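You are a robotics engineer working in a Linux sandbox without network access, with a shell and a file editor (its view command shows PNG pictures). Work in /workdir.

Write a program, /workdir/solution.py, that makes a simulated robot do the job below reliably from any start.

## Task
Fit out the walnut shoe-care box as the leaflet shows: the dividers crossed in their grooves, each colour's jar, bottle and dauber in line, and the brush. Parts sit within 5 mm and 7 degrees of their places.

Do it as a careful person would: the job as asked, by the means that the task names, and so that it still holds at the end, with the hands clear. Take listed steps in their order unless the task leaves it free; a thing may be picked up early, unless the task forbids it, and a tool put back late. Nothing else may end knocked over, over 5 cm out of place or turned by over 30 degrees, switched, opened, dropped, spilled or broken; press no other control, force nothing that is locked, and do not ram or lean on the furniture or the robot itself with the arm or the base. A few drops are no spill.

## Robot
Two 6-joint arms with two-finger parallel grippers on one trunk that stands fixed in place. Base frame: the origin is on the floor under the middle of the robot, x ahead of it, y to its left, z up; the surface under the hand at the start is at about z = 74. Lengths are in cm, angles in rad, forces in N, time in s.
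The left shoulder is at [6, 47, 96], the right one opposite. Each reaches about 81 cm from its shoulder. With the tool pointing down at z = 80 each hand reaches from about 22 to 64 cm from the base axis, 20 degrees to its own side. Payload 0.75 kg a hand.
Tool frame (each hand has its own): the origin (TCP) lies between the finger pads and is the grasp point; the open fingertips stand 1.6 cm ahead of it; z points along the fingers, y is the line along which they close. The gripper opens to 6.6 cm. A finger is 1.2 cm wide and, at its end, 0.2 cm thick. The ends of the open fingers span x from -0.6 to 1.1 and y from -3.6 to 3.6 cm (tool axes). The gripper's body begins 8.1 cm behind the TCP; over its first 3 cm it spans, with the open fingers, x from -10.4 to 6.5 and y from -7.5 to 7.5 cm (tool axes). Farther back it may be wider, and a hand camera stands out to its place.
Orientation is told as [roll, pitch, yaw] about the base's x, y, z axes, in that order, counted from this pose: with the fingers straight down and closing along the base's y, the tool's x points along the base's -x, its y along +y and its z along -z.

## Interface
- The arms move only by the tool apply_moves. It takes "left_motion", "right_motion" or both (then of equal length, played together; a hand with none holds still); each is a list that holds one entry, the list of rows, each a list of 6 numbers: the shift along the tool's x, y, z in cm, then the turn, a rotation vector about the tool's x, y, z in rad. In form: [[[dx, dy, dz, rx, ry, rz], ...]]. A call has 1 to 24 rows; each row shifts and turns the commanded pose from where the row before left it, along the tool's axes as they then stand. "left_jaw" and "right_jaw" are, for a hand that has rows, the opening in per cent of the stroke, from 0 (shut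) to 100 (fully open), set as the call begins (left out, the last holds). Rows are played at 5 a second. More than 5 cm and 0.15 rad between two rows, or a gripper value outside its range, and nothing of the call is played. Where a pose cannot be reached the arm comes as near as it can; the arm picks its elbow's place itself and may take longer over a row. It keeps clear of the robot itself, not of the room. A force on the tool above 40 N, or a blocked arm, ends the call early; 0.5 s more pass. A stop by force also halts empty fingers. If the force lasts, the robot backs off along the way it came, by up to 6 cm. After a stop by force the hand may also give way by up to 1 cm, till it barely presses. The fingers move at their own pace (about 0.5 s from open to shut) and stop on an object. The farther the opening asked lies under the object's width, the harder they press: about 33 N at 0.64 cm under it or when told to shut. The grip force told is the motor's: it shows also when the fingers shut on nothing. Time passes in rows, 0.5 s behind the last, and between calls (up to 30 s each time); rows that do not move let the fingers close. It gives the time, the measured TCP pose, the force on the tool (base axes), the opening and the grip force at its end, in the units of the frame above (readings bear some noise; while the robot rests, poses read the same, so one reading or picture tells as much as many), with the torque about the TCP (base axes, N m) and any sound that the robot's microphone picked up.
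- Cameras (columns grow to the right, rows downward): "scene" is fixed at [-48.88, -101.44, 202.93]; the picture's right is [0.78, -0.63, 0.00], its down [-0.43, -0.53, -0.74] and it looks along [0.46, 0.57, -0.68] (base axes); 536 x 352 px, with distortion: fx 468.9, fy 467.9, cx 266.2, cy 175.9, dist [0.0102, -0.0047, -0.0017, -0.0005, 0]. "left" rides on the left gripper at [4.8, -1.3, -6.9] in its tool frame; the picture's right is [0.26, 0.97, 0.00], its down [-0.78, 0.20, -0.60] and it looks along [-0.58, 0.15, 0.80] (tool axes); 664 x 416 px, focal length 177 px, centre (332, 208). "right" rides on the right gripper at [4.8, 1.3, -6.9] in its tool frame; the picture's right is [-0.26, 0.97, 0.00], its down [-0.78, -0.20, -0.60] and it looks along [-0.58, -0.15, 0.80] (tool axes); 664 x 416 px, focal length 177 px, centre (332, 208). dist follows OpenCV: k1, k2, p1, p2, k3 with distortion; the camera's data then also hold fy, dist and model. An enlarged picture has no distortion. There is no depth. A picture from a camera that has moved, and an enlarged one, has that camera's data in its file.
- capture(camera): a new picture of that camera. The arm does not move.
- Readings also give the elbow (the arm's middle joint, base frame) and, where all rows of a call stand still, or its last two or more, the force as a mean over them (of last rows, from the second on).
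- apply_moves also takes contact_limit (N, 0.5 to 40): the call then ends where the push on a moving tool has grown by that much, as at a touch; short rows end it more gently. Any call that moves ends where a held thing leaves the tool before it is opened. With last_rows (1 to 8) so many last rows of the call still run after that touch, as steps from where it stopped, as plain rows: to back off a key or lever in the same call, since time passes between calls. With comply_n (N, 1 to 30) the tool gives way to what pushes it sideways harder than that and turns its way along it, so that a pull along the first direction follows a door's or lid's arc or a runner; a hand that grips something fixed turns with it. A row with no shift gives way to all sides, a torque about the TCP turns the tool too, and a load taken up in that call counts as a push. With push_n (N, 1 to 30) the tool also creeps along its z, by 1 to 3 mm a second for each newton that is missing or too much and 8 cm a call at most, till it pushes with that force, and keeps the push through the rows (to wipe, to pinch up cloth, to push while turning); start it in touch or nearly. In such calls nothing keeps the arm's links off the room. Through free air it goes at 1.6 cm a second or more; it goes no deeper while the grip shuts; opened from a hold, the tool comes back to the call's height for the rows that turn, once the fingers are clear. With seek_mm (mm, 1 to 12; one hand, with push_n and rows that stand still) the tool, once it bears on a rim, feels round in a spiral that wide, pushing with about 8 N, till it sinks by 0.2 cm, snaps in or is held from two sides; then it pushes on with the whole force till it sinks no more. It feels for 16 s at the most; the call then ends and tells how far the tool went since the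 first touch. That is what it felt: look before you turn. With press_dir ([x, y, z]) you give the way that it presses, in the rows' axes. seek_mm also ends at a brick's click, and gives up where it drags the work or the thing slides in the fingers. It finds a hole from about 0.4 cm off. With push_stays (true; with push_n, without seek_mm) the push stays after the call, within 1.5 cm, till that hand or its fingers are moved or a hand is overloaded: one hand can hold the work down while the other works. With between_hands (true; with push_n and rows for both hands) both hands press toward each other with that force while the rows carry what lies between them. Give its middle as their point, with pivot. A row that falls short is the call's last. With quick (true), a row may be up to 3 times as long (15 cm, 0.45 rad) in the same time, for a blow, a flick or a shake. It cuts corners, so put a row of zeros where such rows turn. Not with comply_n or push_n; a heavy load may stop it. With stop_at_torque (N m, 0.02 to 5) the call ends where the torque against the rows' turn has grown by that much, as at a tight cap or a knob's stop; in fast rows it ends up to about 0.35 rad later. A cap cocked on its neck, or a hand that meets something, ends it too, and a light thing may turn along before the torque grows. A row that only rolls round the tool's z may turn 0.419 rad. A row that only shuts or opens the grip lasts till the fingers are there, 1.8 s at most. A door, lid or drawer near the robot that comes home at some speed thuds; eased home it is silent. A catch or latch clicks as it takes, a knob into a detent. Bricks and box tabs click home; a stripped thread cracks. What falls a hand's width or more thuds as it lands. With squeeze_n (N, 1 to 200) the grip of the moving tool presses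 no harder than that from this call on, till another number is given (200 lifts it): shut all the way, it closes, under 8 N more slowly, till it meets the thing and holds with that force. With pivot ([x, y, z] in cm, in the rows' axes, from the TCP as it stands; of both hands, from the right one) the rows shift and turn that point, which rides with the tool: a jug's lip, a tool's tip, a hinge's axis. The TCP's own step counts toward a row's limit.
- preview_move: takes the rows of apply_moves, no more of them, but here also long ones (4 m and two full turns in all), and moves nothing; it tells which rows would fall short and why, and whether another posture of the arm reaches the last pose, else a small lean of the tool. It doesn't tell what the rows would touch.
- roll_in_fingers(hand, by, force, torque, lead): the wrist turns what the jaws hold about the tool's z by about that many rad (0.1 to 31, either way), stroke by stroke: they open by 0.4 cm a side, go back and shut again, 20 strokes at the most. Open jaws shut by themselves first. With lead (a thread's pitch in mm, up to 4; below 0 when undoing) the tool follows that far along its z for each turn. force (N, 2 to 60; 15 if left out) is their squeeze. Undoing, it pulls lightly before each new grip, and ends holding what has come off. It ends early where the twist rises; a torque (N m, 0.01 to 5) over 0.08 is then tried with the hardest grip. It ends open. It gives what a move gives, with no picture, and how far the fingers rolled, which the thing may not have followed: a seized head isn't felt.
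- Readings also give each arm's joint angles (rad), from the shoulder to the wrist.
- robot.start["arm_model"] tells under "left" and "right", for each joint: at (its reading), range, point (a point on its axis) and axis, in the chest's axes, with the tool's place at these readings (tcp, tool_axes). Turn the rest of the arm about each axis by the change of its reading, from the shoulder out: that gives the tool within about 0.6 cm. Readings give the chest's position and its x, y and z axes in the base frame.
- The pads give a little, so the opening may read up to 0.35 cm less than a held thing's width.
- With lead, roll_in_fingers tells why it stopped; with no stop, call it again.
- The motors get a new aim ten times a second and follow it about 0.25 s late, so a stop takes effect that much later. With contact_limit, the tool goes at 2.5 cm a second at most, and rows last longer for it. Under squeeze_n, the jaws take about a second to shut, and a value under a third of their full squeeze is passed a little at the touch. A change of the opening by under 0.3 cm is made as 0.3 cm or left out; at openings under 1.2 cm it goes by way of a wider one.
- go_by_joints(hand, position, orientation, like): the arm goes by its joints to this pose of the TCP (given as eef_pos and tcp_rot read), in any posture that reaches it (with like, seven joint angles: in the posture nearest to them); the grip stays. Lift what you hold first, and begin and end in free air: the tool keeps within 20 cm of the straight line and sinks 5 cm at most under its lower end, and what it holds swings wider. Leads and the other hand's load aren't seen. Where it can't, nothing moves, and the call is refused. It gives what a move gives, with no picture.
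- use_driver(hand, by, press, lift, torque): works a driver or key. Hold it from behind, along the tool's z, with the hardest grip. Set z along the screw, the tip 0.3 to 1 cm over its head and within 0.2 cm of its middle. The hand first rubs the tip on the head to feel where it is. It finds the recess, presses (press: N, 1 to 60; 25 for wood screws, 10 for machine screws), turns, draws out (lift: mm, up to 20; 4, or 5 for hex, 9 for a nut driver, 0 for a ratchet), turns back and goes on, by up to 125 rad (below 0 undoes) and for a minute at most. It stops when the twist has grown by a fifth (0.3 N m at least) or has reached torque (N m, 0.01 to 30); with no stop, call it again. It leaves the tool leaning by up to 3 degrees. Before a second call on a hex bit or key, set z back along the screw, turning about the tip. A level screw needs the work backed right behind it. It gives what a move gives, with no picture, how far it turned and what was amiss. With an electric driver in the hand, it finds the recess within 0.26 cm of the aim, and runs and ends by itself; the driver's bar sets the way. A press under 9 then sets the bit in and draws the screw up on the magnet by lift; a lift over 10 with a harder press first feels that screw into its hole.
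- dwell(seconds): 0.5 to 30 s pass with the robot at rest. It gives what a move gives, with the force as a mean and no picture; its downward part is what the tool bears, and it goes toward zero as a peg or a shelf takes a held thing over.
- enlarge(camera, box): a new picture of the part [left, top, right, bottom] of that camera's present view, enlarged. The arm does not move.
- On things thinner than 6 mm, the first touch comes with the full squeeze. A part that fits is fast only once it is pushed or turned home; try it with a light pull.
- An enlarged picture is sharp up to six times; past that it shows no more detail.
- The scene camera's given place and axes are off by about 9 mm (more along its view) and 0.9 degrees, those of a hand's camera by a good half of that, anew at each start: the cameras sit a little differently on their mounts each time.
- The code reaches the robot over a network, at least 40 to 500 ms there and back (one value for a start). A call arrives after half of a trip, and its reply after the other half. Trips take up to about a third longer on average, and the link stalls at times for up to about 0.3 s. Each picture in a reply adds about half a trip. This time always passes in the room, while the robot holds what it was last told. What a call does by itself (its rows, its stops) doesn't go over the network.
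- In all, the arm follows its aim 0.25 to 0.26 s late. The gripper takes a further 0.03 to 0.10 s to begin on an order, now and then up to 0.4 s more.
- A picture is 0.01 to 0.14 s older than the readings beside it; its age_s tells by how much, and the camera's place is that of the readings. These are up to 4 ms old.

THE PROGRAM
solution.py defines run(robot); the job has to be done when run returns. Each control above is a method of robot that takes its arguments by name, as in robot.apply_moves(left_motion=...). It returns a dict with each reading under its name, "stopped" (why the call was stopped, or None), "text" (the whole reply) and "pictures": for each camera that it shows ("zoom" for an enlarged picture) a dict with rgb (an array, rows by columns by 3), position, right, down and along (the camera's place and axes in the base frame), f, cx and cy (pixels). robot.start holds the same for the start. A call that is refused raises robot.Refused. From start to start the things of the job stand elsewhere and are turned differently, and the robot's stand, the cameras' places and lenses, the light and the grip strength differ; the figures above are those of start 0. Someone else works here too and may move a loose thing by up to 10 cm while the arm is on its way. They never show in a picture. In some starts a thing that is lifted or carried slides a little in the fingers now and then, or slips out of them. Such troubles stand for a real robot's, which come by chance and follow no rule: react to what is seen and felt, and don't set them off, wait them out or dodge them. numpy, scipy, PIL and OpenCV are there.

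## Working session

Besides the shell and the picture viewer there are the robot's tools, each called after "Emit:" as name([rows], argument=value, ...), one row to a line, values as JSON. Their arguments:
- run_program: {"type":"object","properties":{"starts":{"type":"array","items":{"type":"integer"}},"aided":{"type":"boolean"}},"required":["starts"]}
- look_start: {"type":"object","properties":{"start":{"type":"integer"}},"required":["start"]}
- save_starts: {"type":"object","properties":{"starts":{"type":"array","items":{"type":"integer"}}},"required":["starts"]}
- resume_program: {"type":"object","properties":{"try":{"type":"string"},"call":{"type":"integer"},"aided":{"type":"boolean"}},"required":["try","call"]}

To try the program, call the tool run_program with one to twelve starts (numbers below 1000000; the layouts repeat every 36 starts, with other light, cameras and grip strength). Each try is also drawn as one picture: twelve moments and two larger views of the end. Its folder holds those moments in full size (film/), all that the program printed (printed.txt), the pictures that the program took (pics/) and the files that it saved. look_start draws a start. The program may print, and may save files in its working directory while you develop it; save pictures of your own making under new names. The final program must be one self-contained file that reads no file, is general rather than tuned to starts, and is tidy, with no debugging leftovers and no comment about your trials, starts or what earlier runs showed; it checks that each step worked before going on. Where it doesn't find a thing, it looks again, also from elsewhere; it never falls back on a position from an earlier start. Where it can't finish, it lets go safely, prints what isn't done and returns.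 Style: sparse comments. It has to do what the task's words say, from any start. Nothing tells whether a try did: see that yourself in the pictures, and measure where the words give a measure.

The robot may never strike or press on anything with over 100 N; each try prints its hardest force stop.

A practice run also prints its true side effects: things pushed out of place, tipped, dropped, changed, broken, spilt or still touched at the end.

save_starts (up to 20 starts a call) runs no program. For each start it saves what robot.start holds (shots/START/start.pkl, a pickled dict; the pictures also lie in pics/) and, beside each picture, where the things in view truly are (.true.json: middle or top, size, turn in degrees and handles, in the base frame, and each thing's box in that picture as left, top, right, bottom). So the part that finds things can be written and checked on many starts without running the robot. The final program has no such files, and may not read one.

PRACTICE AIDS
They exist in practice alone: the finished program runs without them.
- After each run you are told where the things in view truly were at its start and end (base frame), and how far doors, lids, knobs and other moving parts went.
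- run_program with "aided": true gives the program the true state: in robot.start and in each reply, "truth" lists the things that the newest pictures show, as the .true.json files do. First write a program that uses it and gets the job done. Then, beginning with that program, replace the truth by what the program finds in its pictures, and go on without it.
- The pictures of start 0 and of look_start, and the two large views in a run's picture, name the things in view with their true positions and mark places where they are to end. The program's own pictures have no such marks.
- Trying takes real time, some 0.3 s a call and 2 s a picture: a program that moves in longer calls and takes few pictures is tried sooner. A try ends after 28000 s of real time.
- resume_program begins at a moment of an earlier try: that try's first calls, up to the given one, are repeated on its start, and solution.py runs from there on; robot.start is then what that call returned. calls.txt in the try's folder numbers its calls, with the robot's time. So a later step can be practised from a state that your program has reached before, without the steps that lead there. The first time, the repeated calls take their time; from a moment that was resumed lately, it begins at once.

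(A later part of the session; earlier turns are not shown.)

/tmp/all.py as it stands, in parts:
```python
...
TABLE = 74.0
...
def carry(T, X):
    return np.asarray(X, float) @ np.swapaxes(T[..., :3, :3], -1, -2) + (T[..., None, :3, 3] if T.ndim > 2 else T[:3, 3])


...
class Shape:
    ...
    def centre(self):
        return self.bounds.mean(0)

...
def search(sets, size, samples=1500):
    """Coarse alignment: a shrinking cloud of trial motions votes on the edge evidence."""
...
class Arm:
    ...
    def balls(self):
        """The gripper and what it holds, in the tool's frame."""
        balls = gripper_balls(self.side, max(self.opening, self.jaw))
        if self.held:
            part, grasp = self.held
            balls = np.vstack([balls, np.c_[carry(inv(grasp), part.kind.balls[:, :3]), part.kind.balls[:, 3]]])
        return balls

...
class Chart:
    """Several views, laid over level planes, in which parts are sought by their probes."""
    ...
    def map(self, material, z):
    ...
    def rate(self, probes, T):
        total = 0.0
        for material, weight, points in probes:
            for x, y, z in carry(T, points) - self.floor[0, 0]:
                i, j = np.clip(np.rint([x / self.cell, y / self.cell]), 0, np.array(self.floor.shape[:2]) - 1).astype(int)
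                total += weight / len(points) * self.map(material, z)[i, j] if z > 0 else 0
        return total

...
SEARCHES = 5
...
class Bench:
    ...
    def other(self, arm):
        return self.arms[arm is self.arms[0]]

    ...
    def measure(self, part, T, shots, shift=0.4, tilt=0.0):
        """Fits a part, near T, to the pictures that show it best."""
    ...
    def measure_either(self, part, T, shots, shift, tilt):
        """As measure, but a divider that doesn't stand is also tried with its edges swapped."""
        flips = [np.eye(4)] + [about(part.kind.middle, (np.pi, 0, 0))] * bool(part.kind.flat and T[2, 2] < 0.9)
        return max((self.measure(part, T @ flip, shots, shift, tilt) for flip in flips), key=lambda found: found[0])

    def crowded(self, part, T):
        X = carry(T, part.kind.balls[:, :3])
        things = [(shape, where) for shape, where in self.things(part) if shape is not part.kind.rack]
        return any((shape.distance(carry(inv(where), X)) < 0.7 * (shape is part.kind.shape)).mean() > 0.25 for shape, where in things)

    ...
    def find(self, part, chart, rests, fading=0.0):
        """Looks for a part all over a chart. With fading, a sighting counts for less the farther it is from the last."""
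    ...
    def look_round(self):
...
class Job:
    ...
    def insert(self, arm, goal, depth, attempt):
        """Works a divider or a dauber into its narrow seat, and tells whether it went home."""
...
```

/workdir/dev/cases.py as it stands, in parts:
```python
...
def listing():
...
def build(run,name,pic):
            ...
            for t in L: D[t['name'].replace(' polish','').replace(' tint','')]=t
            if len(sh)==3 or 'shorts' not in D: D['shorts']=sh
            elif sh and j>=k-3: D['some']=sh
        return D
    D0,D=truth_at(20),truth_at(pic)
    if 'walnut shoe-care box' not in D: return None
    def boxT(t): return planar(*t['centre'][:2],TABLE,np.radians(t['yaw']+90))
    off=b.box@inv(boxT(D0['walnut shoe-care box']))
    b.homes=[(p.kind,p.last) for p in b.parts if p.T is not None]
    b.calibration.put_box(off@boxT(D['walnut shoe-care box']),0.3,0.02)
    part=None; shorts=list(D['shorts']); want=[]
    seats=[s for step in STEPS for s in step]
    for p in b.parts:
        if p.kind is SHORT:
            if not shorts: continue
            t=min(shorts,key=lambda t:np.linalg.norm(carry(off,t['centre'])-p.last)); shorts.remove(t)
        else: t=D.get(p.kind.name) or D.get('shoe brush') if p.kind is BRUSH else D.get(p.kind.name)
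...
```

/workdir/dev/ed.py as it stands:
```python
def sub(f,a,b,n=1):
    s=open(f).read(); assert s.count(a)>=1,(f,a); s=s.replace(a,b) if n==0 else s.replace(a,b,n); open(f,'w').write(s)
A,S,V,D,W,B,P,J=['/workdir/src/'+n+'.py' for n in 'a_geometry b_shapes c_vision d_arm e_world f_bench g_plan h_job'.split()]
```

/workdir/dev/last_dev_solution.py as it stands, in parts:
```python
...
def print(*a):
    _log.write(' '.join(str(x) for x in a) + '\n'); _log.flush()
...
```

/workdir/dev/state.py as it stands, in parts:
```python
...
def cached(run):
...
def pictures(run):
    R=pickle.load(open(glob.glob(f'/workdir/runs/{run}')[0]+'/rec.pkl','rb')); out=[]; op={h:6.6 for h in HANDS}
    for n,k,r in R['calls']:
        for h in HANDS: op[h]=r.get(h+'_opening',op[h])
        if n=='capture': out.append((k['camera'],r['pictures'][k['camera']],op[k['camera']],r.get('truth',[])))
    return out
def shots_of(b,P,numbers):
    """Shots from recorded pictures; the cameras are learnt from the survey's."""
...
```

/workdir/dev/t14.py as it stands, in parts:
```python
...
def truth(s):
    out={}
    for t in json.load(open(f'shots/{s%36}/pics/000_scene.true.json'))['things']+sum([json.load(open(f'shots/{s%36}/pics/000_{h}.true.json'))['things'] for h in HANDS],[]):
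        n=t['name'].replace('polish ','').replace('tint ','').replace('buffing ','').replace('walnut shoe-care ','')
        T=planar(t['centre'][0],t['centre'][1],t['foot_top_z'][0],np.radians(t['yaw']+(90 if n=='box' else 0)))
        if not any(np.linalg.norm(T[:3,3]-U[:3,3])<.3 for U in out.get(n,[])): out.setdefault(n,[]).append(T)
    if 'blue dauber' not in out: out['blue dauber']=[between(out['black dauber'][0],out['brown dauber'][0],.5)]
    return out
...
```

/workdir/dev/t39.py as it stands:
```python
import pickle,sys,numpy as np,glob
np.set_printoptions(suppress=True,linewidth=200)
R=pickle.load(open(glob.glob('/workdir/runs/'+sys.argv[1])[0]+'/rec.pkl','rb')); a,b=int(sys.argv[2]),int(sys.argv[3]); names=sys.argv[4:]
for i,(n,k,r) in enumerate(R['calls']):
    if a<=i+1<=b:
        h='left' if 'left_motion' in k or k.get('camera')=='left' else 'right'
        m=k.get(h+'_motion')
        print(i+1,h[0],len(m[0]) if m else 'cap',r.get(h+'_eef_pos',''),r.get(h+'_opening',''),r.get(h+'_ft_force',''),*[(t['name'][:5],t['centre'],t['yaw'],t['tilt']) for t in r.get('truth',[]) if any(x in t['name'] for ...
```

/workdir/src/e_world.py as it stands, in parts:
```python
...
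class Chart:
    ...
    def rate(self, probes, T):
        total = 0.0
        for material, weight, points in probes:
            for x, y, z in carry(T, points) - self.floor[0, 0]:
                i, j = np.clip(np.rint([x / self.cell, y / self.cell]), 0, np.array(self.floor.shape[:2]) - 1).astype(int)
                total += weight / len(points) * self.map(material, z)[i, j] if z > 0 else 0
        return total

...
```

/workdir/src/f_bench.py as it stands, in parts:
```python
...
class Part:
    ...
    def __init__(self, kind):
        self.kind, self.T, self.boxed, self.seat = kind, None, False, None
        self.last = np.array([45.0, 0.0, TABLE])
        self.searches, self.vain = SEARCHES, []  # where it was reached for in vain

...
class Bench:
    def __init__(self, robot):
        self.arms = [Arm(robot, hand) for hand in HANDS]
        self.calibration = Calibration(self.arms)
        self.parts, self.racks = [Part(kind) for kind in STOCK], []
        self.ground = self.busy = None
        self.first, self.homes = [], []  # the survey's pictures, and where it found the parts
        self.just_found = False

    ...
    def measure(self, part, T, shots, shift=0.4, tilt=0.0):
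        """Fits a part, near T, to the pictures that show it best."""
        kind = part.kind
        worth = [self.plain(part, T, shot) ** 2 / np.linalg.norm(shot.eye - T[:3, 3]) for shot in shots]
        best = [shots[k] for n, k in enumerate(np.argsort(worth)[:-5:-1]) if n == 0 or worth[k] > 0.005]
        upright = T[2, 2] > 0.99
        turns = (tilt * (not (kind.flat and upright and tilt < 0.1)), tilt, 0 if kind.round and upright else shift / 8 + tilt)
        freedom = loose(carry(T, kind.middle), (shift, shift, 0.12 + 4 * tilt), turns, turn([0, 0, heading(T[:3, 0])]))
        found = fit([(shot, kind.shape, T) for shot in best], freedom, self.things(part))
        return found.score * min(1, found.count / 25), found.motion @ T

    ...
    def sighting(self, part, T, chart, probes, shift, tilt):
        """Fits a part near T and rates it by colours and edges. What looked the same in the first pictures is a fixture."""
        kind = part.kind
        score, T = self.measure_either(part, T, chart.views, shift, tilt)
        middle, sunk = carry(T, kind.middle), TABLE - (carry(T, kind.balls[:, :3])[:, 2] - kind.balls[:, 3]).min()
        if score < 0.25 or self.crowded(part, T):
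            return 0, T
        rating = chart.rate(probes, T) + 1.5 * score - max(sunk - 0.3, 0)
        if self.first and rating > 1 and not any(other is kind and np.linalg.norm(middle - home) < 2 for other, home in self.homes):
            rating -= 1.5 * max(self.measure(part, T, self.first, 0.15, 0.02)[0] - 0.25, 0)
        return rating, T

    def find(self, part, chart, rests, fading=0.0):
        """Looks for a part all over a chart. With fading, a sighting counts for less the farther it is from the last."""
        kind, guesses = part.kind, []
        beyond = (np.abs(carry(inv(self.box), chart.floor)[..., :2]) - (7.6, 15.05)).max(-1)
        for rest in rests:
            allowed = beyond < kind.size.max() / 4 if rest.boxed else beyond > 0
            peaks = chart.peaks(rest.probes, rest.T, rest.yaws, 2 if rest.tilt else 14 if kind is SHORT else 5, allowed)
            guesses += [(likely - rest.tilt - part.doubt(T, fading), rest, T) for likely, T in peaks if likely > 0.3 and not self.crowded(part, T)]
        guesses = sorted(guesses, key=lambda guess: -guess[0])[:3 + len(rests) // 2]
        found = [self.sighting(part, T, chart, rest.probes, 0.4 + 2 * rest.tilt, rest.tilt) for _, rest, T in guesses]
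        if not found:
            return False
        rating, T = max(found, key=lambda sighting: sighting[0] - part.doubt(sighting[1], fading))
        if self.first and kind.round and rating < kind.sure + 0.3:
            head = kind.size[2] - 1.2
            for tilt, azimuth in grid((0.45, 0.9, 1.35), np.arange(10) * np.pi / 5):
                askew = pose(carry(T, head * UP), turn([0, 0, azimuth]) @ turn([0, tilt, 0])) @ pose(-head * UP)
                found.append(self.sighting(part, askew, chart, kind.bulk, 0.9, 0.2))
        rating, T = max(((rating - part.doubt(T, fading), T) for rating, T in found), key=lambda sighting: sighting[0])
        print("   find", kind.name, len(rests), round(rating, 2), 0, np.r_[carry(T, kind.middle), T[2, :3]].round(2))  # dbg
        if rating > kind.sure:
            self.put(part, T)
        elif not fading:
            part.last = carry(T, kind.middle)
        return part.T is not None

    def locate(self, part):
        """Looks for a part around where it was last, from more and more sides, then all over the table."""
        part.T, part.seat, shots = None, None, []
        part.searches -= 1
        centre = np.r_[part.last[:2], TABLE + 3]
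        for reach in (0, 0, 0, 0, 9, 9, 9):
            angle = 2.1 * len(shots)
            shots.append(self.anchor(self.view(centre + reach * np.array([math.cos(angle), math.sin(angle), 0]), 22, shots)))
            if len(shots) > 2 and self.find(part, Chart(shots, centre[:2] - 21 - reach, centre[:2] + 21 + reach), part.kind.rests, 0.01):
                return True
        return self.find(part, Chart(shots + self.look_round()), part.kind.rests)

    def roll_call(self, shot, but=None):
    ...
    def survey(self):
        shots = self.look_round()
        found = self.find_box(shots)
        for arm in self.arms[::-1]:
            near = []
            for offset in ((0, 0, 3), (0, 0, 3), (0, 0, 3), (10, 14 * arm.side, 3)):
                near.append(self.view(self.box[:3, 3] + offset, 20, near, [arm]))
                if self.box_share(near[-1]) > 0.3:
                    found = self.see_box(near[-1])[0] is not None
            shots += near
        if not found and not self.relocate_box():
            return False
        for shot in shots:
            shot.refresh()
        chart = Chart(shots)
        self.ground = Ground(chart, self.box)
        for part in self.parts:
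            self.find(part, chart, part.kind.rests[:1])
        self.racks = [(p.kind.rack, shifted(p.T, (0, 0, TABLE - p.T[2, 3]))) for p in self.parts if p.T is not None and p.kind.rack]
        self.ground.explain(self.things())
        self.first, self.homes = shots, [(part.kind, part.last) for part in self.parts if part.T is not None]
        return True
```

```bash
cd /workdir/dev && cat > t52.py <<'EOF'
from cases import *
plain=Bench.sighting
def loud(self,part,T,chart,probes,shift,tilt):
    r,U=plain(self,part,T,chart,probes,shift,tilt)
    if np.linalg.norm(carry(U,part.kind.middle)-part.truth[0])<2 or r>0.9:
        print('  ',round(r,2),'pre',round(chart.rate(probes,T),2),'post',[round(chart.rate([p],U),2) for p in probes],'edge',round(self.measure(part,U,chart.views,0.1,0.01)[0],2),'before',round(self.measure(part,U,self.first,0.15,0.02)[0],2),'crowded',self.crowded(part,U),carry(U,part.kind.middle).round(1),U[2,:3].round(2),tilt)
    return r,U
Bench.sighting=loud
for run,name,pic in listing():
    if not re.search(sys.argv[1],run+' '+name): continue
    b,part,shots,c=build(run,name,pic); chart=Chart(shots,c[:2]-21,c[:2]+21); print(run,name,part.truth)
    b.find(part,chart,part.kind.rests,0.01)
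EOF
python3 t52.py '(027_start1|021_start3|023_start15) black dauber|021_start7 (long|black)|021_start3 black jar|027_start37' | sed 's/np.float[0-9]*//g' | cut -c1-200
```

```text
021_start3 black jar (array([60.613, 18.204, 76.6  ]), 0)
   1.41 pre 0.7 post [(0.68), (-0.27), (0.29)] edge 0.48 before 0.05 crowded False [60.8 18.1 76.4] [0. 0. 1.] 0.0
   1.41 pre 0.7 post [(0.68), (-0.27), (0.29)] edge 0.48 before 0.05 crowded False [60.8 18.1 76.4] [0. 0. 1.] 0.0
   0 pre 0.71 post [(0.71), (0.18), (-0.24)] edge 0.24 before 0.05 crowded False [61.6 17.4 76.6] [-1.  0. -0.] 0.04
   0.97 pre 0.66 post [(0.78), (0.14), (-0.37)] edge 0.28 before 0.04 crowded False [60.7 18.2 76.8] [-0.83  0.03  0.56] 0.15
   1.04 pre 0.66 post [(0.78), (0.15), (-0.4)] edge 0.34 before 0.03 crowded False [60.8 18.1 76.6] [-0.48 -0.06  0.88] 0.15
   1.13 pre 0.41 post [(0.78), (0.17), (-0.54)] edge 0.49 before 0.04 crowded False [60.8 18.  76.4] [-0.05 -0.03  1.  ] 0.2
   1.12 pre 0.41 post [(0.78), (0.17), (-0.56)] edge 0.48 before 0.05 crowded False [60.8 18.  76.4] [-0.06  0.    1.  ] 0.2
   1.06 pre 0.4 post [(0.78), (0.18), (-0.57)] edge 0.46 before 0.05 crowded False [60.9 17.9 76.3] [-0.13 -0.11  0.99] 0.2
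   1.07 pre 0.4 post [(0.78), (0.18), (-0.57)] edge 0.46 before 0.05 crowded False [60.9 17.9 76.4] [-0.16 -0.03  0.99] 0.2
   0.96 pre 0.41 post [(0.78), (0.16), (-0.55)] edge 0.4 before 0.04 crowded False [61.6 17.6 76.3] [-0.42  0.02  0.91] 0.2
   0.9 pre 0.4 post [(0.78), (0.13), (-0.58)] edge 0.41 before 0.04 crowded False [61.6 17.6 76.3] [-0.35  0.21  0.91] 0.2
   0.74 pre 0.46 post [(0.78), (0.1), (-0.54)] edge 0.38 before 0.02 crowded False [61.4 18.1 76.2] [-0.2   0.04  0.98] 0.2
   0.72 pre 0.4 post [(0.78), (0.1), (-0.56)] edge 0.36 before 0.03 crowded False [61.5 18.  76.2] [-0.14  0.25  0.96] 0.2
   1.13 pre 0.45 post [(0.78), (0.17), (-0.55)] edge 0.48 before 0.05 crowded False [60.8 18.  76.4] [ 0.01 -0.06  1.  ] 0.2
   1.13 pre 0.43 post [(0.78), (0.17), (-0.55)] edge 0.49 before 0.04 crowded False [60.8 18.  76.4] [-0.03 -0.06  1.  ] 0.2
   1.01 pre 0.45 post [(0.78), (0.15), (-0.42)] edge 0.33 before 0.03 crowded False [60.8 18.1 76.6] [-0.51  0.05  0.86] 0.2
   0.9 pre 0.38 post [(0.78), (0.16), (-0.49)] edge 0.31 before 0.04 crowded False [60.3 17.4 76.8] [-0.6  -0.07  0.79] 0.2
   0.94 pre 0.42 post [(0.78), (0.18), (-0.57)] edge 0.35 before 0.06 crowded False [60.8 17.1 76.8] [-0.65 -0.09  0.76] 0.2
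   1.01 pre 0.4 post [(0.78), (0.16), (-0.57)] edge 0.39 before 0.06 crowded False [61.1 17.2 76.5] [-0.5   0.    0.86] 0.2
   1.04 pre 0.42 post [(0.78), (0.16), (-0.55)] edge 0.41 before 0.05 crowded False [61.6 17.6 76.3] [-0.45  0.01  0.9 ] 0.2
   0.94 pre 0.37 post [(0.78), (0.19), (-0.56)] edge 0.34 before 0.07 crowded False [61.6 17.7 76.8] [-0.61  0.12  0.79] 0.2
   0.84 pre 0.41 post [(0.78), (0.18), (-0.55)] edge 0.28 before 0.05 crowded False [61.7 18.7 76.9] [-0.73 -0.02  0.69] 0.2
   0.82 pre 0.43 post [(0.78), (0.17), (-0.53)] edge 0.27 before 0.05 crowded False [61.5 18.7 77.1] [-0.81  0.02  0.59] 0.2
   0.95 pre 0.48 post [(0.78), (0.17), (-0.42)] edge 0.28 before 0.03 crowded False [60.6 18.6 77.4] [-0.69 -0.02  0.73] 0.2
   0.92 pre 0.49 post [(0.78), (0.15), (-0.44)] edge 0.29 before 0.03 crowded False [60.7 18.6 77. ] [-0.88  0.11  0.46] 0.2
   0.88 pre 0.39 post [(0.78), (0.15), (-0.46)] edge 0.28 before 0.05 crowded False [60.  17.7 77.3] [-0.99 -0.01 -0.1 ] 0.2
   0.96 pre 0.38 post [(0.78), (0.16), (-0.4)] edge 0.26 before 0.03 crowded False [60.6 17.1 76.9] [-1.    0.03 -0.01] 0.2
   0.9 pre 0.39 post [(0.78), (0.18), (-0.55)] edge 0.35 before 0.06 crowded False [61.2 16.5 77.2] [-0.84 -0.03  0.55] 0.2
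   0.84 pre 0.35 post [(0.78), (0.17), (-0.57)] edge 0.31 before 0.07 crowded False [61.2 17.  77.6] [-0.96  0.    0.28] 0.2
   0.92 pre 0.33 post [(0.78), (0.19), (-0.58)] edge 0.38 before 0.07 crowded False [61.6 17.6 76.8] [-0.68  0.02  0.73] 0.2
   0.84 pre 0.34 post [(0.78), (0.17), (-0.55)] edge 0.3 before 0.05 crowded False [61.9 17.7 76.8] [-0.81  0.03  0.59] 0.2
   0.84 pre 0.37 post [(0.78), (0.17), (-0.53)] edge 0.28 before 0.05 crowded False [61.4 18.8 77.5] [-0.89 -0.02  0.45] 0.2
   0.86 pre 0.4 post [(0.78), (0.16), (-0.49)] edge 0.28 before 0.04 crowded False [61.4 18.9 77.4] [-0.99 -0.03 -0.11] 0.2
   0.94 pre 0.39 post [(0.78), (0.15), (-0.45)] edge 0.31 before 0.03 crowded False [60.8 17.9 76.2] [-0.99  0.01  0.17] 0.2
   find black jar 13 1.31 0 [60.82 18.1  76.45  0.    0.    1.  ]
021_start3 black dauber (array([56.44 , -0.724, 79.7  ]), 76)
   0 pre 0.12 post [(0.21), (0.22), (0.0), (-0.44)] edge 0.2 before 0.08 crowded False [56.7 -2.3 79.8] [-0.61 -0.02  0.79] 0.2
   0.42 pre 0.18 post [(0.18), (0.42), (0.0), (-0.57)] edge 0.25 before 0.11 crowded False [58.1 -1.3 79.8] [-0.82  0.    0.57] 0.2
   0.42 pre 0.07 post [(0.11), (0.38), (0.0), (-0.46)] edge 0.26 before 0.06 crowded False [57.2 -1.1 80. ] [-0.95 -0.09  0.29] 0.2
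   find black dauber 13 0.49 0 [63.26 -5.76 79.34 -0.67  0.03  0.74]
021_start7 long divider (array([33.406, -5.906, 76.5  ]), 0)
   1.26 pre 0.51 post [(0.64), (-0.11), (-0.01)] edge 0.49 before 0.51 crowded False [33.5 -5.9 76.5] [0. 0. 1.] 0.0
   1.25 pre 0.49 post [(0.63), (-0.1), (-0.01)] edge 0.49 before 0.51 crowded False [33.5 -5.9 76.4] [0. 0. 1.] 0.0
   1.16 pre 0.64 post [(0.7), (-0.17), (-0.01)] edge 0.43 before 0.37 crowded False [32.5 -5.7 75.8] [-0.01  0.7   0.71] 0.15
   1.16 pre 0.65 post [(0.69), (-0.16), (-0.01)] edge 0.43 before 0.36 crowded False [32.5 -5.7 75.8] [-0.01  0.7   0.71] 0.15
   0.86 pre 0.4 post [(0.56), (-0.11), (-0.09)] edge 0.34 before 0.36 crowded False [33.1 -7.8 76.5] [0. 0. 1.] 0.0
   1.05 pre 0.62 post [(0.71), (-0.16), (-0.03)] edge 0.35 before 0.41 crowded False [32.7 -6.1 75.1] [-0.02  0.96  0.26] 0.15
   1.08 pre 0.6 post [(0.7), (-0.15), (-0.02)] edge 0.37 before 0.36 crowded False [32.7 -5.8 75.3] [ 0.05 -0.88  0.48] 0.15
   1.1 pre 0.6 post [(0.71), (-0.13), (-0.02)] edge 0.4 before 0.37 crowded False [32.7 -5.7 75.3] [-0.03  0.92  0.4 ] 0.15
   0.94 pre 0.6 post [(0.72), (-0.17), (-0.05)] edge 0.32 before 0.22 crowded False [31.8 -9.3 75.7] [-0.   -0.62 -0.78] 0.15
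   0.91 pre 0.4 post [(0.59), (-0.11), (-0.07)] edge 0.33 before 0.34 crowded False [34.  -3.8 76.5] [0. 0. 1.] 0.0
   1.17 pre 0.56 post [(0.69), (-0.16), (-0.01)] edge 0.43 before 0.37 crowded False [32.5 -5.7 75.8] [-0.01  0.7   0.71] 0.15
   find long divider 28 1.24 0 [33.51 -5.92 76.5   0.    0.    1.  ]
021_start7 black dauber (array([63.927,  0.599, 74.9  ]), 87)
   1.38 pre 0.78 post [(0.29), (0.48), (0.12), (-0.18)] edge 0.64 before 0.05 crowded False [63.9  0.5 74.8] [-1.    0.    0.07] 0.04
   -2.09 pre 0.23 post [(0.3), 0.0, (0.03), (-0.05)] edge 0.43 before 0.02 crowded False [63.7  1.5 73.4] [-0.92 -0.03  0.39] 0.2
   1.34 pre 0.17 post [(0.31), (0.49), (0.12), (-0.18)] edge 0.64 before 0.05 crowded False [63.9  0.5 74.8] [-1.   -0.05  0.08] 0.2
   1.36 pre 0.32 post [(0.31), (0.49), (0.12), (-0.18)] edge 0.64 before 0.05 crowded False [63.9  0.5 74.8] [-1.    0.02  0.08] 0.2
   -1.59 pre 0.23 post [(0.3), 0.0, (0.03), (-0.1)] edge 0.41 before 0.02 crowded False [63.9  1.3 73.6] [-0.95  0.05  0.31] 0.2
   find black dauber 13 1.28 0 [63.86  0.54 74.8  -1.    0.    0.07]
023_start15 black dauber (array([58.785, -1.443, 79.1  ]), 85)
   1.02 pre 0.48 post [(0.34), (0.23), (0.08), (-0.44)] edge 0.54 before 0.06 crowded False [58.9 -1.5 79.1] [-1.    0.    0.06] 0.15
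   1.02 pre 0.33 post [(0.34), (0.26), (0.08), (-0.46)] edge 0.54 before 0.05 crowded False [58.9 -1.5 79.1] [-1.   -0.    0.07] 0.2
   0.79 pre 0.16 post [(0.32), (0.24), (0.05), (-0.42)] edge 0.4 before 0.06 crowded False [60.  -1.6 78.1] [-0.95  0.03  0.32] 0.2
   find black dauber 13 0.99 0 [58.88 -1.46 79.15 -1.    0.    0.06]
027_start1 black dauber (array([ 57.702, -26.75 ,  74.9  ]), 87)
   1.08 pre 0.74 post [(0.29), (0.49), (0.22), (-0.22)] edge 0.57 before 0.03 crowded False [ 57.9 -26.6  74.5] [-1.   -0.    0.05] 0.04
   0.6 pre 0.19 post [(0.23), (0.33), (0.22), (-0.24)] edge 0.57 before 0.02 crowded False [ 58.  -26.6  74.1] [-1.   -0.05  0.05] 0.2
   1.03 pre 0.35 post [(0.29), (0.49), (0.22), (-0.22)] edge 0.57 before 0.02 crowded False [ 57.9 -26.6  74.4] [-1.    0.02  0.06] 0.2
   find black dauber 13 1.0 0 [ 57.93 -26.56  74.45  -1.    -0.     0.05]
027_start37 long divider (array([30.649, -7.808, 74.7  ]), 75)
   0.93 pre 0.89 post [(0.48), (-0.01), (-0.0)] edge 0.57 before 0.0 crowded False [30.6 -7.9 74.3] [ 0.01 -0.9  -0.44] 0.15
   1.7 pre 0.77 post [(0.95), (-0.18), (-0.01)] edge 0.63 before 0.02 crowded False [30.6 -7.9 74.7] [0.   0.97 0.23] 0.04
   1.74 pre 0.77 post [(0.94), (-0.18), (-0.01)] edge 0.63 before 0.02 crowded False [30.6 -7.9 74.7] [-0.    0.97  0.23] 0.04
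   0.76 pre 0.76 post [(0.82), (-0.01), (-0.01)] edge 0.51 before 0.02 crowded False [30.5 -7.8 75.2] [-0.1  -0.8  -0.59] 0.15
   0.67 pre 0.71 post [(0.48), (-0.01), (-0.01)] edge 0.48 before 0.0 crowded False [30.6 -7.7 74.3] [0.   0.86 0.5 ] 0.15
   1.7 pre 0.71 post [(0.95), (-0.18), (-0.01)] edge 0.63 before 0.02 crowded False [30.6 -7.9 74.7] [-0.   -0.97  0.24] 0.15
   1.7 pre 0.71 post [(0.95), (-0.18), (-0.01)] edge 0.63 before 0.02 crowded False [30.6 -7.9 74.7] [0.   0.97 0.24] 0.15
   0.86 pre 0.7 post [(0.82), (-0.01), (-0.01)] edge 0.51 before 0.02 crowded False [30.5 -7.8 75.2] [-0.09 -0.81 -0.58] 0.15
   1.7 pre 0.68 post [(0.95), (-0.18), (-0.01)] edge 0.63 before 0.02 crowded False [30.6 -7.9 74.7] [-0.   -0.97  0.24] 0.15
   1.7 pre 0.68 post [(0.95), (-0.18), (-0.01)] edge 0.63 before 0.02 crowded False [30.6 -7.9 74.7] [-0.   -0.97  0.24] 0.15
   1.17 pre 0.56 post [(0.83), (-0.16), (-0.15)] edge 0.43 before 0.01 crowded False [30.7 -9.6 74.7] [ 0.   -0.98 -0.22] 0.04
   1.04 pre 0.56 post [(0.87), (-0.2), (-0.17)] edge 0.4 before 0.0 crowded False [30.5 -5.5 74.3] [ 0.02 -0.99 -0.1 ] 0.04
   0.86 pre 0.64 post [(0.82), (-0.01), (-0.01)] edge 0.51 before 0.02 crowded False [30.5 -7.8 75.2] [-0.1  -0.8  -0.59] 0.15
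   1.7 pre 0.61 post [(0.95), (-0.18), (-0.01)] edge 0.63 before 0.02 crowded False [30.6 -7.9 74.7] [0.   0.97 0.24] 0.15
   1.7 pre 0.59 post [(0.95), (-0.18), (-0.01)] edge 0.63 before 0.02 crowded False [30.6 -7.9 74.7] [0.   0.97 0.24] 0.15
   1.38 pre 0.57 post [(0.87), (-0.18), (-0.01)] edge 0.47 before 0.03 crowded False [30.5 -7.9 76.2] [-0.01 -0.74 -0.67] 0.15
   1.78 pre 0.56 post [(0.95), (-0.17), (-0.01)] edge 0.67 before 0.02 crowded False [30.7 -7.9 74.9] [0.01 0.91 0.42] 0.15
   find long divider 28 1.74 0 [30.68 -7.92 74.88  0.01  0.91  0.42]
```

```bash
cd /workdir && python3 - <<'EOF'
import sys,re; sys.path.insert(0,'dev')
from ed import *
sub(B,'''        middle, sunk = carry(T, kind.middle), TABLE - (carry(T, kind.balls[:, :3])[:, 2] - kind.balls[:, 3]).min()
        if score < 0.25 or self.crowded(part, T):
            return 0, T
        rating = chart.rate(probes, T) + 1.5 * score - max(sunk - 0.3, 0)
        if self.first and rating > 1 and not any(other is kind and np.linalg.norm(middle - home) < 2 for other, home in self.homes):
''','''        if score < 0.25 or self.crowded(part, T):
            return 0, T
        sunk = max(TABLE - carry(T, kind.balls[:, :3])[:, 2].min(), 0)
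        rating = chart.rate(probes, T) + 1.5 * score - sunk - tilt * kind.flat
        at_home = any(other is kind and np.linalg.norm(carry(T, kind.middle) - home) < 2 for other, home in self.homes)
        if self.first and rating > 0.8 and not at_home:
''')
sub(B,'''    def find(self, part, chart, rests, fading=0.0):''','''    def find(self, part, chart, rests, demand=0.0, fading=0.0):''')
sub(B,'if rating > kind.sure:','if rating > kind.sure + demand:')
sub(B,'''        """Looks for a part around where it was last, from more and more sides, then all over the table."""
        part.T, part.seat, shots = None, None, []
        part.searches -= 1
''','''        """Looks for a part around where it was last, from more and more sides, then all over the table."""
        part.T, part.seat, shots = None, None, []
        demand = 0.45 - 0.06 * (SEARCHES - part.searches)
        part.searches -= 1
''')
sub(B,'''            if len(shots) > 2 and self.find(part, Chart(shots, centre[:2] - 21 - reach, centre[:2] + 21 + reach), part.kind.rests, 0.01):
                return True
        return self.find(part, Chart(shots + self.look_round()), part.kind.rests)
''','''            chart = Chart(shots, centre[:2] - 21 - reach, centre[:2] + 21 + reach)
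            if len(shots) > 2 and self.find(part, chart, part.kind.rests, demand - 0.075 * len(shots), 0.01):
                return True
        return self.find(part, Chart(shots + self.look_round()), part.kind.rests)
''')
sub('dev/t49.py','part.kind.rests,0.01)','part.kind.rests,0,0.01)')
sub('dev/t49.py','kind.rests,0.01)','kind.rests,0,0.01)')
sub('dev/t52.py','kind.rests,0.01)','kind.rests,0,0.01)')
EOF
cd dev;  export OMP_NUM_THREADS=1 OPENBLAS_NUM_THREADS=1; (timeout 575 python3 t49.py '^02[1-3]' > /tmp/o1 2>&1 &  timeout 575 python3 t49.py '^02[4-7]' > /tmp/o2 2>&1; wait); cat /tmp/o1 /tmp/o2 | sed 's/ divider//g; s/black /bk /g; s/brown /br /g' | grep -v "jar.*tilt 0/0\|bottle.*tilt 0/0"; cat t43.py
```

```text
021_start11  red dauber     -0.08 NOT FOUND (23 away) 4s 
021_start3   bk dauber   0.52 NOT FOUND (3 away) 4s 
021_start7   long   1.22 err 0.1 tilt 0/0 7s 
021_start7   bk dauber   1.58 err 0.1 tilt 85/87 1s 
022_start15  long   1.92 err 0.2 tilt 89/90 10s 
022_start16  short  1.74 err 0.4 tilt 0/0 6s 
022_start19  red dauber     1.39 err 0.7 tilt 0/8 5s 
023_start15  bk dauber   1.0 NOT FOUND (3 away) 5s 
023_start26  short  1.65 err 0.2 tilt 0/0 5s 
023_start26  blue dauber    1.63 4s 
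023_start26  brush          1.47 3s 
023_start7   long   1.87 err 0.1 tilt 89/90 9s 
025_start30  long   1.95 err 0.2 tilt 80/90 10s 
025_start31  short  1.93 err 0.1 tilt 89/90 5s 
026_start30  long   1.9 err 0.2 tilt 80/90 10s 
026_start32  blue bottle    1.65 err 0.1 tilt 90/90 3s 
026_start33  short  1.84 err 0.2 tilt 89/90 5s 
026_start35  bk dauber   1.65 err 0.4 tilt 84/87 2s 
027_start1   short  1.79 err 12.3 tilt 0/73 5s 
027_start1   bk dauber   1.55 err 0.5 tilt 87/87 2s 
027_start2   bk jar      1.32 err 0.3 tilt 50/51 10s 
027_start33  short  1.43 err 0.1 tilt 0/0 5s 
027_start36  brush          1.4 4s 
027_start37  long   1.65 err 0.1 tilt 76/75 9s 
from state import *
import contextlib,io,re
for run in sys.argv[1:]:
    with contextlib.redirect_stdout(io.StringIO()):
        b=cached(run); P=pictures(run); shots=shots_of(b,P,range(1,21)); chart=Chart(shots)
    keep=[p.T for p in b.parts]; out=[]
    for p in b.parts[12:16]: p.T=None
    for p,T in zip(b.parts[12:16],keep[12:16]):
        s=io.StringIO()
        with contextlib.redirect_stdout(s): b.find(p,chart,p.kind.rests[:1])
        out.append(' '.join(s.getvalue().split()[4:6])+(' ok' if p.T is not None and T is not None and np.linalg.norm(p.T-T)<1 else ' BAD'))
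    print(run,out,[ ' '.join(l.split()[4:6]) for l in open(f'/workdir/runs/{run}/log.txt') if re.match(r'   find \w+ dauber 1 ',l)])
```

```bash
cd /workdir && python3 - <<'EOF'
import sys,re; sys.path.insert(0,'dev')
from ed import *
sub(W,"self.map(material, z)[i, j] if z > 0 else 0","self.map(material, max(z, 0))[i, j]")
EOF
cd dev; cat > t53.py <<'EOF'
from cases import *
for run in sys.argv[1:]:
    with contextlib.redirect_stdout(io.StringIO()):
        b=cached(run); P=pictures(run); shots=shots_of(b,P,range(1,21)); chart=Chart(shots)
    keep=[p.T for p in b.parts]; out=[]; b.racks=[]
    for p in b.parts: p.T=None
    for p,T in zip(b.parts,keep):
        s=io.StringIO()
        with contextlib.redirect_stdout(s): b.find(p,chart,p.kind.rests[:1])
        ok=p.T is not None and any(U is not None and q.kind is p.kind and np.linalg.norm((p.T-U)[:3,3])<1 for q,U in zip(b.parts,keep))
        out.append('%+.2f'%(float(rating(s,p.kind.name).replace('-','0'))-p.kind.sure)+('' if ok else '!BAD'))
    print(run,' '.join(out),flush=True)
EOF
export OMP_NUM_THREADS=1 OPENBLAS_NUM_THREADS=1; (timeout 575 python3 t53.py 021_start11 021_start3 021_start7 021_start8 022_start15 022_start16 022_start19 023_start26 024_start28 024_start29 025_start30 025_start31 026_start32 026_start33 026_start35 027_start1 027_start2 027_start36 027_start37 > /tmp/o1 2>&1 &  timeout 575 python3 t49.py 'long|short|dauber' > /tmp/o2 2>&1; wait); cat /tmp/o1 /tmp/o2
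```

```text
021_start11 +0.33 +0.48 +0.32 +0.40 +0.46 +0.43 +0.45 +0.54 +0.32 +0.23 +0.37 +0.38 +0.18 +0.04 -0.15!BAD +0.22 +0.58
021_start3 +0.35 +0.47 +0.50 +0.47 +0.55 +0.29 +0.44 +0.44 +0.36 +0.37 +0.23 +0.32 +0.24 +0.26 +0.12 +0.34 +0.56
021_start7 +0.23 +0.44 +0.48 +0.48 +0.64 +0.41 +0.29 +0.43 +0.26 +0.36 +0.40 +0.42 +0.34 +0.34 +0.10 +0.28 +0.48
021_start8 +0.43 +0.46 +0.37 +0.45 +0.49 +0.44 +0.55 +0.55 +0.22 +0.40 +0.26 +0.42 +0.39 +0.12 +0.10 +0.40 +0.48
022_start15 +0.39 +0.37 +0.41 +0.30 +0.43 +0.36 +0.55 +0.52 +0.46 +0.44 +0.28 +0.41 +0.41 +0.32 +0.31 +0.51 +0.39
022_start16 +0.31 +0.40 +0.51 +0.45 +0.50 +0.38 +0.57 +0.47 +0.35 +0.34 +0.11 +0.39 +0.19 +0.30 +0.08 +0.20 +0.38
022_start19 +0.19 +0.30 +0.30 +0.27 +0.51 +0.46 +0.43 +0.27 +0.34 +0.46 +0.38 +0.44 +0.15 +0.16 +0.12 +0.07 +0.36
023_start26 +0.05!BAD +0.26 +0.09 +0.03 +0.50 +0.33 +0.54 +0.53 +0.45 +0.43 +0.33 +0.43 +0.45 +0.57 +0.40 +0.38 +0.20
024_start28 +0.55 +0.42 +0.26 +0.24 +0.36 +0.49 +0.43 +0.50 +0.37 +0.40 +0.42 +0.38 +0.23 +0.18 +0.07 +0.34 +0.56
024_start29 +0.52 +0.51 +0.36 +0.42 +0.46 +0.41 +0.47 +0.30 +0.40 +0.48 +0.31 +0.43 +0.36 +0.07 +0.22 +0.23 +0.56
025_start30 +0.49 +0.48 +0.38 +0.43 +0.35 +0.52 +0.54 +0.68 +0.41 +0.44 +0.35 +0.46 +0.44 +0.49 +0.29 +0.44 +0.56
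025_start31 +0.33 +0.42 +0.32 +0.31 +0.45 +0.42 +0.46 +0.53 +0.24 +0.30 +0.32 +0.46 +0.34 +0.26 +0.13 +0.29 +0.47
026_start32 +0.46 +0.57 +0.55 +0.62 +0.64 +0.36 +0.52 +0.41 +0.45 +0.37 +0.30 +0.52 +0.23 +0.02 +0.02 +0.30 +0.67
026_start33 +0.32 +0.39 +0.35 +0.24 +0.39 +0.52 +0.46 +0.46 +0.34 +0.40 +0.19 +0.43 +0.24 +0.11 +0.23 +0.29 +0.55
026_start35 +0.41 +0.53 +0.46 +0.41 +0.53 +0.40 +0.52 +0.51 +0.30 +0.43 +0.29 +0.51 +0.21 -0.08!BAD +0.30 +0.19 +0.46
027_start1 +0.34 +0.41 +0.36 +0.44 +0.46 +0.53 +0.43 +0.62 +0.26 +0.31 +0.40 +0.45 +0.44 +0.34 +0.10 +0.52 +0.62
027_start2 +0.47 +0.52 +0.48 +0.47 +0.55 +0.58 +0.34 +0.62 +0.40 +0.41 +0.40 +0.48 +0.21 +0.41 +0.17 +0.17 +0.54
027_start36 +0.36 +0.36 +0.35 +0.43 +0.37 +0.44 +0.31 +0.35 +0.33 +0.29 +0.26 +0.44 +0.37 +0.34 +0.08 +0.50 +0.66
027_start37 +0.46 +0.40 +0.37 +0.34 +0.46 +0.48 +0.47 +0.69 +0.34 +0.41 +0.34 +0.50 +0.30 +0.32 +0.14 +0.33 +0.61
021_start11  red dauber     -0.08 NOT FOUND (23 away) 4s 
021_start3   black dauber   0.45 NOT FOUND (3 away) 4s 
021_start7   long divider   1.24 err 0.1 tilt 0/0 7s 
021_start7   black dauber   1.37 err 0.1 tilt 85/87 1s 
022_start15  long divider   1.92 err 0.2 tilt 89/90 8s 
022_start16  short divider  1.75 err 0.4 tilt 0/0 5s 
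022_start19  red dauber     1.39 err 0.7 tilt 0/8 5s 
023_start15  black dauber   1.06 NOT FOUND (3 away) 4s 
023_start26  short divider  1.65 err 0.2 tilt 0/0 5s 
023_start26  blue dauber    1.62 4s 
023_start7   long divider   1.87 err 0.1 tilt 89/90 9s 
025_start30  long divider   1.9 err 0.3 tilt 91/90 10s 
025_start31  short divider  1.93 err 0.1 tilt 89/90 5s 
026_start30  long divider   1.83 err 0.3 tilt 91/90 9s 
026_start33  short divider  1.85 err 0.2 tilt 89/90 5s 
026_start35  black dauber   1.49 err 0.4 tilt 84/87 1s 
027_start1   short divider  1.79 err 12.3 tilt 0/73 5s 
027_start1   black dauber   1.33 err 0.5 tilt 87/87 1s 
027_start33  short divider  1.44 err 0.1 tilt 0/0 5s 
027_start37  long divider   1.65 err 0.1 tilt 76/75 9s 
```

```bash
cd /workdir && python3 - <<'EOF'
import sys,re; sys.path.insert(0,'dev')
from ed import *
sub(W,"self.map(material, max(z, 0))[i, j]","self.map(material, max(z, 0))[i, j] if z > -0.4 else 0")
sub(B,'''        kind = part.kind
        score, T = self.measure_either(part, T, chart.views, shift, tilt)
''','''        kind, likely = part.kind, chart.rate(probes, T)
        score, T = self.measure_either(part, T, chart.views, shift, tilt)
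''')
sub(B,"rating = chart.rate(probes, T) + 1.5 * score","rating = max(likely, chart.rate(probes, T)) + 1.5 * score")
EOF
cd dev; export OMP_NUM_THREADS=1 OPENBLAS_NUM_THREADS=1; (timeout 575 python3 t53.py 021_start11 022_start19 023_start26 024_start28 026_start32 026_start35 > /tmp/o1 2>&1 &  timeout 575 python3 t49.py 'long|short|dauber|27_start2' > /tmp/o2 2>&1; wait); cat /tmp/o1 /tmp/o2; grep "find" ../runs/023_start26/log.txt | head -5; python3 - <<'EOF'
from state import *
b=cached('023_start26'); print(b.parts[0].last, b.parts[0].T)
EOF
```

```text
021_start11 +0.33 +0.48 +0.32 +0.40 +0.47 +0.43 +0.49 +0.55 +0.34 +0.23 +0.39 +0.39 +0.21 +0.04 -0.11!BAD +0.22 +0.58
022_start19 +0.20 +0.31 +0.34 +0.31 +0.51 +0.47 +0.45 +0.28 +0.39 +0.47 +0.41 +0.44 +0.19 +0.16 +0.13 +0.14 +0.41
023_start26 +0.05!BAD +0.27 +0.09 +0.03 +0.50 +0.34 +0.56 +0.53 +0.46 +0.43 +0.33 +0.44 +0.48 +0.57 +0.48 +0.54 +0.20
024_start28 +0.55 +0.42 +0.28 +0.23 +0.36 +0.49 +0.46 +0.52 +0.37 +0.40 +0.42 +0.41 +0.30 +0.18 +0.20 +0.39 +0.57
026_start32 +0.46 +0.57 +0.55 +0.63 +0.67 +0.41 +0.52 +0.47 +0.46 +0.36 +0.31 +0.51 +0.28 +0.09 +0.11 +0.30 +0.66
026_start35 +0.41 +0.53 +0.46 +0.41 +0.55 +0.46 +0.52 +0.51 +0.32 +0.44 +0.29 +0.51 +0.23 +0.02 +0.32 +0.32 +0.50
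021_start11  red dauber     -0.08 NOT FOUND (23 away) 4s 
021_start3   black dauber   0.54 NOT FOUND (3 away) 3s 
021_start7   long divider   1.24 err 0.1 tilt 0/0 6s 
021_start7   black dauber   1.64 err 0.1 tilt 85/87 1s 
022_start15  long divider   1.93 err 0.2 tilt 89/90 8s 
022_start16  short divider  1.75 err 0.4 tilt 0/0 5s 
022_start19  red dauber     1.41 err 0.6 tilt 0/8 1s 
023_start15  black dauber   1.26 err 0.1 tilt 86/85 4s 
023_start26  short divider  1.66 err 0.2 tilt 0/0 4s 
023_start26  blue dauber    1.42 1s 
023_start7   long divider   1.89 err 0.1 tilt 89/90 8s 
025_start30  long divider   1.91 err 0.3 tilt 90/90 9s 
025_start31  short divider  1.97 err 0.1 tilt 89/90 5s 
026_start30  long divider   1.87 err 0.3 tilt 92/90 9s 
026_start33  short divider  1.89 err 0.2 tilt 89/90 5s 
026_start35  black dauber   1.67 err 0.4 tilt 84/87 1s 
027_start1   short divider  1.88 err 0.3 tilt 89/73 5s 
027_start1   black dauber   1.51 err 0.5 tilt 87/87 1s 
027_start2   black jar      1.37 err 0.4 tilt 50/51 8s 
027_start33  short divider  1.43 err 0.1 tilt 0/0 5s 
027_start37  long divider   1.66 err 0.1 tilt 76/75 9s 
   find long divider 1 1.24 0.43 [35.83 -5.4  76.62  0.    0.    1.  ]
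   find short divider 1 1.44 0.52 [ 40.54 -34.78  76.46   0.     0.     1.  ]
   find short divider 1 1.43 0.55 [ 41.11 -38.87  76.57   0.     0.     1.  ]
   find short divider 1 1.39 0.51 [ 39.91 -30.58  76.52   0.     0.     1.  ]
   find black bottle 1 1.8 0.66 [57.57 10.9  78.16  0.    0.    1.  ]
[45.  0. 74.] None
```

```bash
cd /workdir && python3 - <<'EOF'
import sys,re; sys.path.insert(0,'dev')
from ed import *
sub(B,'''        at_home = any(other is kind and np.linalg.norm(carry(T, kind.middle) - home) < 2 for other, home in self.homes)
        if self.first and rating > 0.8 and not at_home:
''','''        homes = [other.home for other in self.parts if other.kind is kind]
        if rating > 0.8 and all(home is not None and np.linalg.norm(carry(T, kind.middle) - home) > 2 for home in homes):
''')
sub(B,'''        self.first, self.homes = [], []  # the survey's pictures, and where it found the parts
''','''        self.first = []  # the survey's pictures
''')
sub(B,'''        self.last = np.array([45.0, 0.0, TABLE])
''','''        self.home, self.last = None, np.array([45.0, 0.0, TABLE])
''')
sub(B,'''        self.first, self.homes = shots, [(part.kind, part.last) for part in self.parts if part.T is not None]
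''','''        self.first = shots
        for part in self.parts:
            part.home = None if part.T is None else part.last
''')
sub('dev/cases.py',"b.homes=[(p.kind,p.last) for p in b.parts if p.T is not None]","\n    for p in b.parts: p.home=None if p.T is None else p.last")
EOF
sed -i 's/^    $//' dev/cases.py; grep -v "box fit\|find .* 1 " runs/027_start37/log.txt | sed -n 21,60p | cut -c1-170; python3 dev/t39.py 027_start37 72 100 long 2>&1 | cut -c1-220; python3 dev/pics.py 027_start37 26 27 31 35 s=1.4 c=2 h=340
```

```text
   [call 46 picture 20]
   [call 50 picture 21]
  pick long divider right score 0.63 off [ 0.05 -0.04 -0.09  0.    0.   -0.  ] lean 8 cost 0.4  
   down [-0.06  -0.068 -0.11  -0.001  0.011 -0.001]
   opening 0.48 [-0.008 -0.087 -0.108 -0.003  0.009 -0.001]
   [call 59 picture 22]
   lifted [0.46, 0.44] 96 [ 0.068 -0.023  0.019  0.005 -0.012 -0.008]
DROP long divider [31.8 -7.7 80.7]
MISHAP dropped opening 6.55 [ 33.2 -10.3  82.5]
   [call 68 picture 23]
   [call 70 picture 24]
   [call 72 picture 25]
   find long divider 28 1.63 0.64 [30.52 -7.97 74.69 -0.    0.97  0.23]
   [call 74 picture 26]
  pick long divider right score 0.68 off [-0.   -0.01 -0.08  0.01  0.    0.  ] lean 10 cost 18.3  spare
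   down [ 0.122 -0.056 -0.461  0.002 -0.006  0.005]
   opening 0.0 [-0.059 -0.019 -0.474  0.    -0.     0.004]
MISHAP the fingers missed the long divider opening 0.0 [30.8 -4.5 76.9]
   [call 89 picture 27]
  pick long divider left score 0.76 off [-0.05 -0.08 -0.   -0.01  0.01 -0.  ] lean 0 cost 22.0  spare
   down [ 0.345  0.201 -0.9   -0.005 -0.005 -0.002]
   opening 0.0 [-0.449 -0.057 -0.845  0.001  0.005 -0.007]
MISHAP the fingers missed the long divider opening 0.0 [30.8  1.6 77.2]
   [call 103 picture 28]
   [call 105 picture 29]
   [call 108 picture 30]
   find long divider 28 1.49 0.66 [30.52 -7.98 74.69  0.   -0.97  0.24]
   [call 113 picture 31]
  pick long divider right score 0.74 off [-0.   -0.02 -0.08  0.    0.    0.  ] lean 0 cost 20.0  spare
   down [ 0.144 -0.102 -0.616 -0.001  0.003 -0.007]
   opening 0.0 [-0.038  0.241 -0.517  0.006  0.     0.005]
MISHAP the fingers missed the long divider opening 0.0 [30.7 -4.5 76.9]
   [call 126 picture 32]
   [call 128 picture 33]
   [call 130 picture 34]
   find long divider 28 1.35 0.65 [30.53 -7.97 74.66  0.   -0.97  0.23]
   [call 135 picture 35]
  pick long divider left score 0.77 off [-0.07 -0.   -0.05 -0.    0.01 -0.  ] lean 10 cost 19.8  spare
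   down [ 0.026  0.144 -1.034 -0.006 -0.003  0.001]
   opening 0.0 [-0.196  0.015 -1.045 -0.009 -0.002 -0.005]
72 r cap    ('long ', [30.3, -7.8, 74.7], -87.0, 75)
73 r 12 [30.56, -4.49, 80.58] 6.6 [-3.4, -4.0, 0.5] ('long ', [30.3, -7.8, 74.7], -87.0, 75)
74 r cap    ('long ', [30.3, -7.8, 74.7], -87.0, 75)
75 r 5 [30.65, -4.31, 78.3] 4.39 [1.6, 2.2, 2.2] ('long ', [30.3, -7.8, 74.7], -87.0, 75)
76 r 5 [30.57, -4.35, 77.29] 4.37 [0.4, 0.2, 3.4] ('long ', [30.3, -7.8, 74.7], -87.0, 75)
77 r 3 [30.57, -4.35, 77.2] 4.32 [-6.4, -7.0, 8.3] ('long ', [30.3, -7.8, 74.7], -87.0, 75)
78 r 3 [30.52, -4.24, 77.16] 4.3 [-2.7, -2.7, 10.7] ('long ', [30.3, -7.8, 74.7], -87.0, 75)
79 r 2 [30.4, -4.44, 77.11] 4.37 [-0.7, 0.0, -0.6] ('long ', [30.3, -7.8, 74.7], -87.0, 75)
80 r 2 [30.41, -4.43, 77.13] 4.39 [-1.3, 0.2, -0.9] ('long ', [30.3, -7.8, 74.7], -87.0, 75)
81 r 2 [30.46, -4.36, 77.17] 4.34 [-3.1, -0.9, 1.3] ('long ', [30.3, -7.8, 74.7], -87.0, 75)
82 r 2 [30.64, -4.4, 77.18] 0.0 [-0.3, 0.8, 0.3] ('long ', [30.3, -7.8, 74.7], -87.0, 75)
83 r 2 [30.76, -4.37, 77.15] 1.01 [1.0, 1.8, -0.1] ('long ', [30.3, -7.8, 74.7], -87.0, 75)
84 r 7 [30.79, -4.36, 79.96] 1.01 [0.0, 0.4, -3.3] ('long ', [30.3, -7.8, 74.7], -87.0, 75)
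85 r 5 [30.77, -4.38, 82.24] 6.6 [-0.5, -1.8, -2.7] ('long ', [30.3, -7.8, 74.7], -87.0, 75)
86 r 17 [29.9, -41.55, 105.56] 6.6 [3.6, 0.1, 1.9] ('long ', [30.3, -7.8, 74.7], -87.0, 75)
87 l 18 [30.4, 2.05, 83.4] 6.6 [-3.6, 4.9, 0.6] ('long ', [30.3, -7.8, 74.7], -87.0, 75)
88 l 4 [30.5, 1.85, 80.46] 6.6 [0.0, -0.1, 1.3] ('long ', [30.3, -7.8, 74.7], -87.0, 75)
89 l cap    ('long ', [30.3, -7.8, 74.7], -87.0, 75)
90 l 5 [30.35, 1.71, 78.24] 4.39 [0.5, -1.4, 0.9] ('long ', [30.3, -7.8, 74.7], -87.0, 75)
91 l 2 [30.19, 1.96, 78.28] 4.39 [0.0, 0.3, -0.4] ('long ', [30.3, -7.8, 74.7], -87.0, 75)
92 l 5 [30.06, 1.5, 77.68] 4.32 [-2.4, 1.0, 7.8] ('long ', [30.3, -7.8, 74.7], -87.0, 75)
93 l 5 [29.98, 1.43, 77.44] 4.25 [-4.0, -1.2, 15.9] ('long ', [30.3, -7.8, 74.7], -87.0, 75)
94 l 4 [29.93, 1.42, 77.39] 4.27 [-6.1, 4.1, 13.6] ('long ', [30.3, -7.8, 74.7], -87.0, 75)
95 l 2 [29.82, 1.53, 77.47] 4.37 [-2.9, -0.4, 1.1] ('long ', [30.3, -7.8, 74.7], -87.0, 75)
96 l 2 [29.82, 1.69, 77.51] 4.37 [-3.4, -0.7, 0.6] ('long ', [30.3, -7.8, 74.7], -87.0, 75)
97 l 2 [29.9, 1.64, 77.51] 4.3 [-3.7, -2.3, 3.3] ('long ', [30.3, -7.8, 74.7], -87.0, 75)
98 l 2 [30.69, 1.9, 77.45] 0.0 [0.4, -0.1, 0.0] ('long ', [30.3, -7.8, 74.7], -87.0, 75)
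99 l 2 [30.7, 1.91, 77.45] 1.01 [1.5, -1.5, -0.5] ('long ', [30.3, -7.8, 74.7], -87.0, 75)
100 l 8 [31.15, 2.17, 81.2] 1.01 [0.1, -1.3, -1.8] ('long ', [30.3, -7.8, 74.7], -87.0, 75)
```

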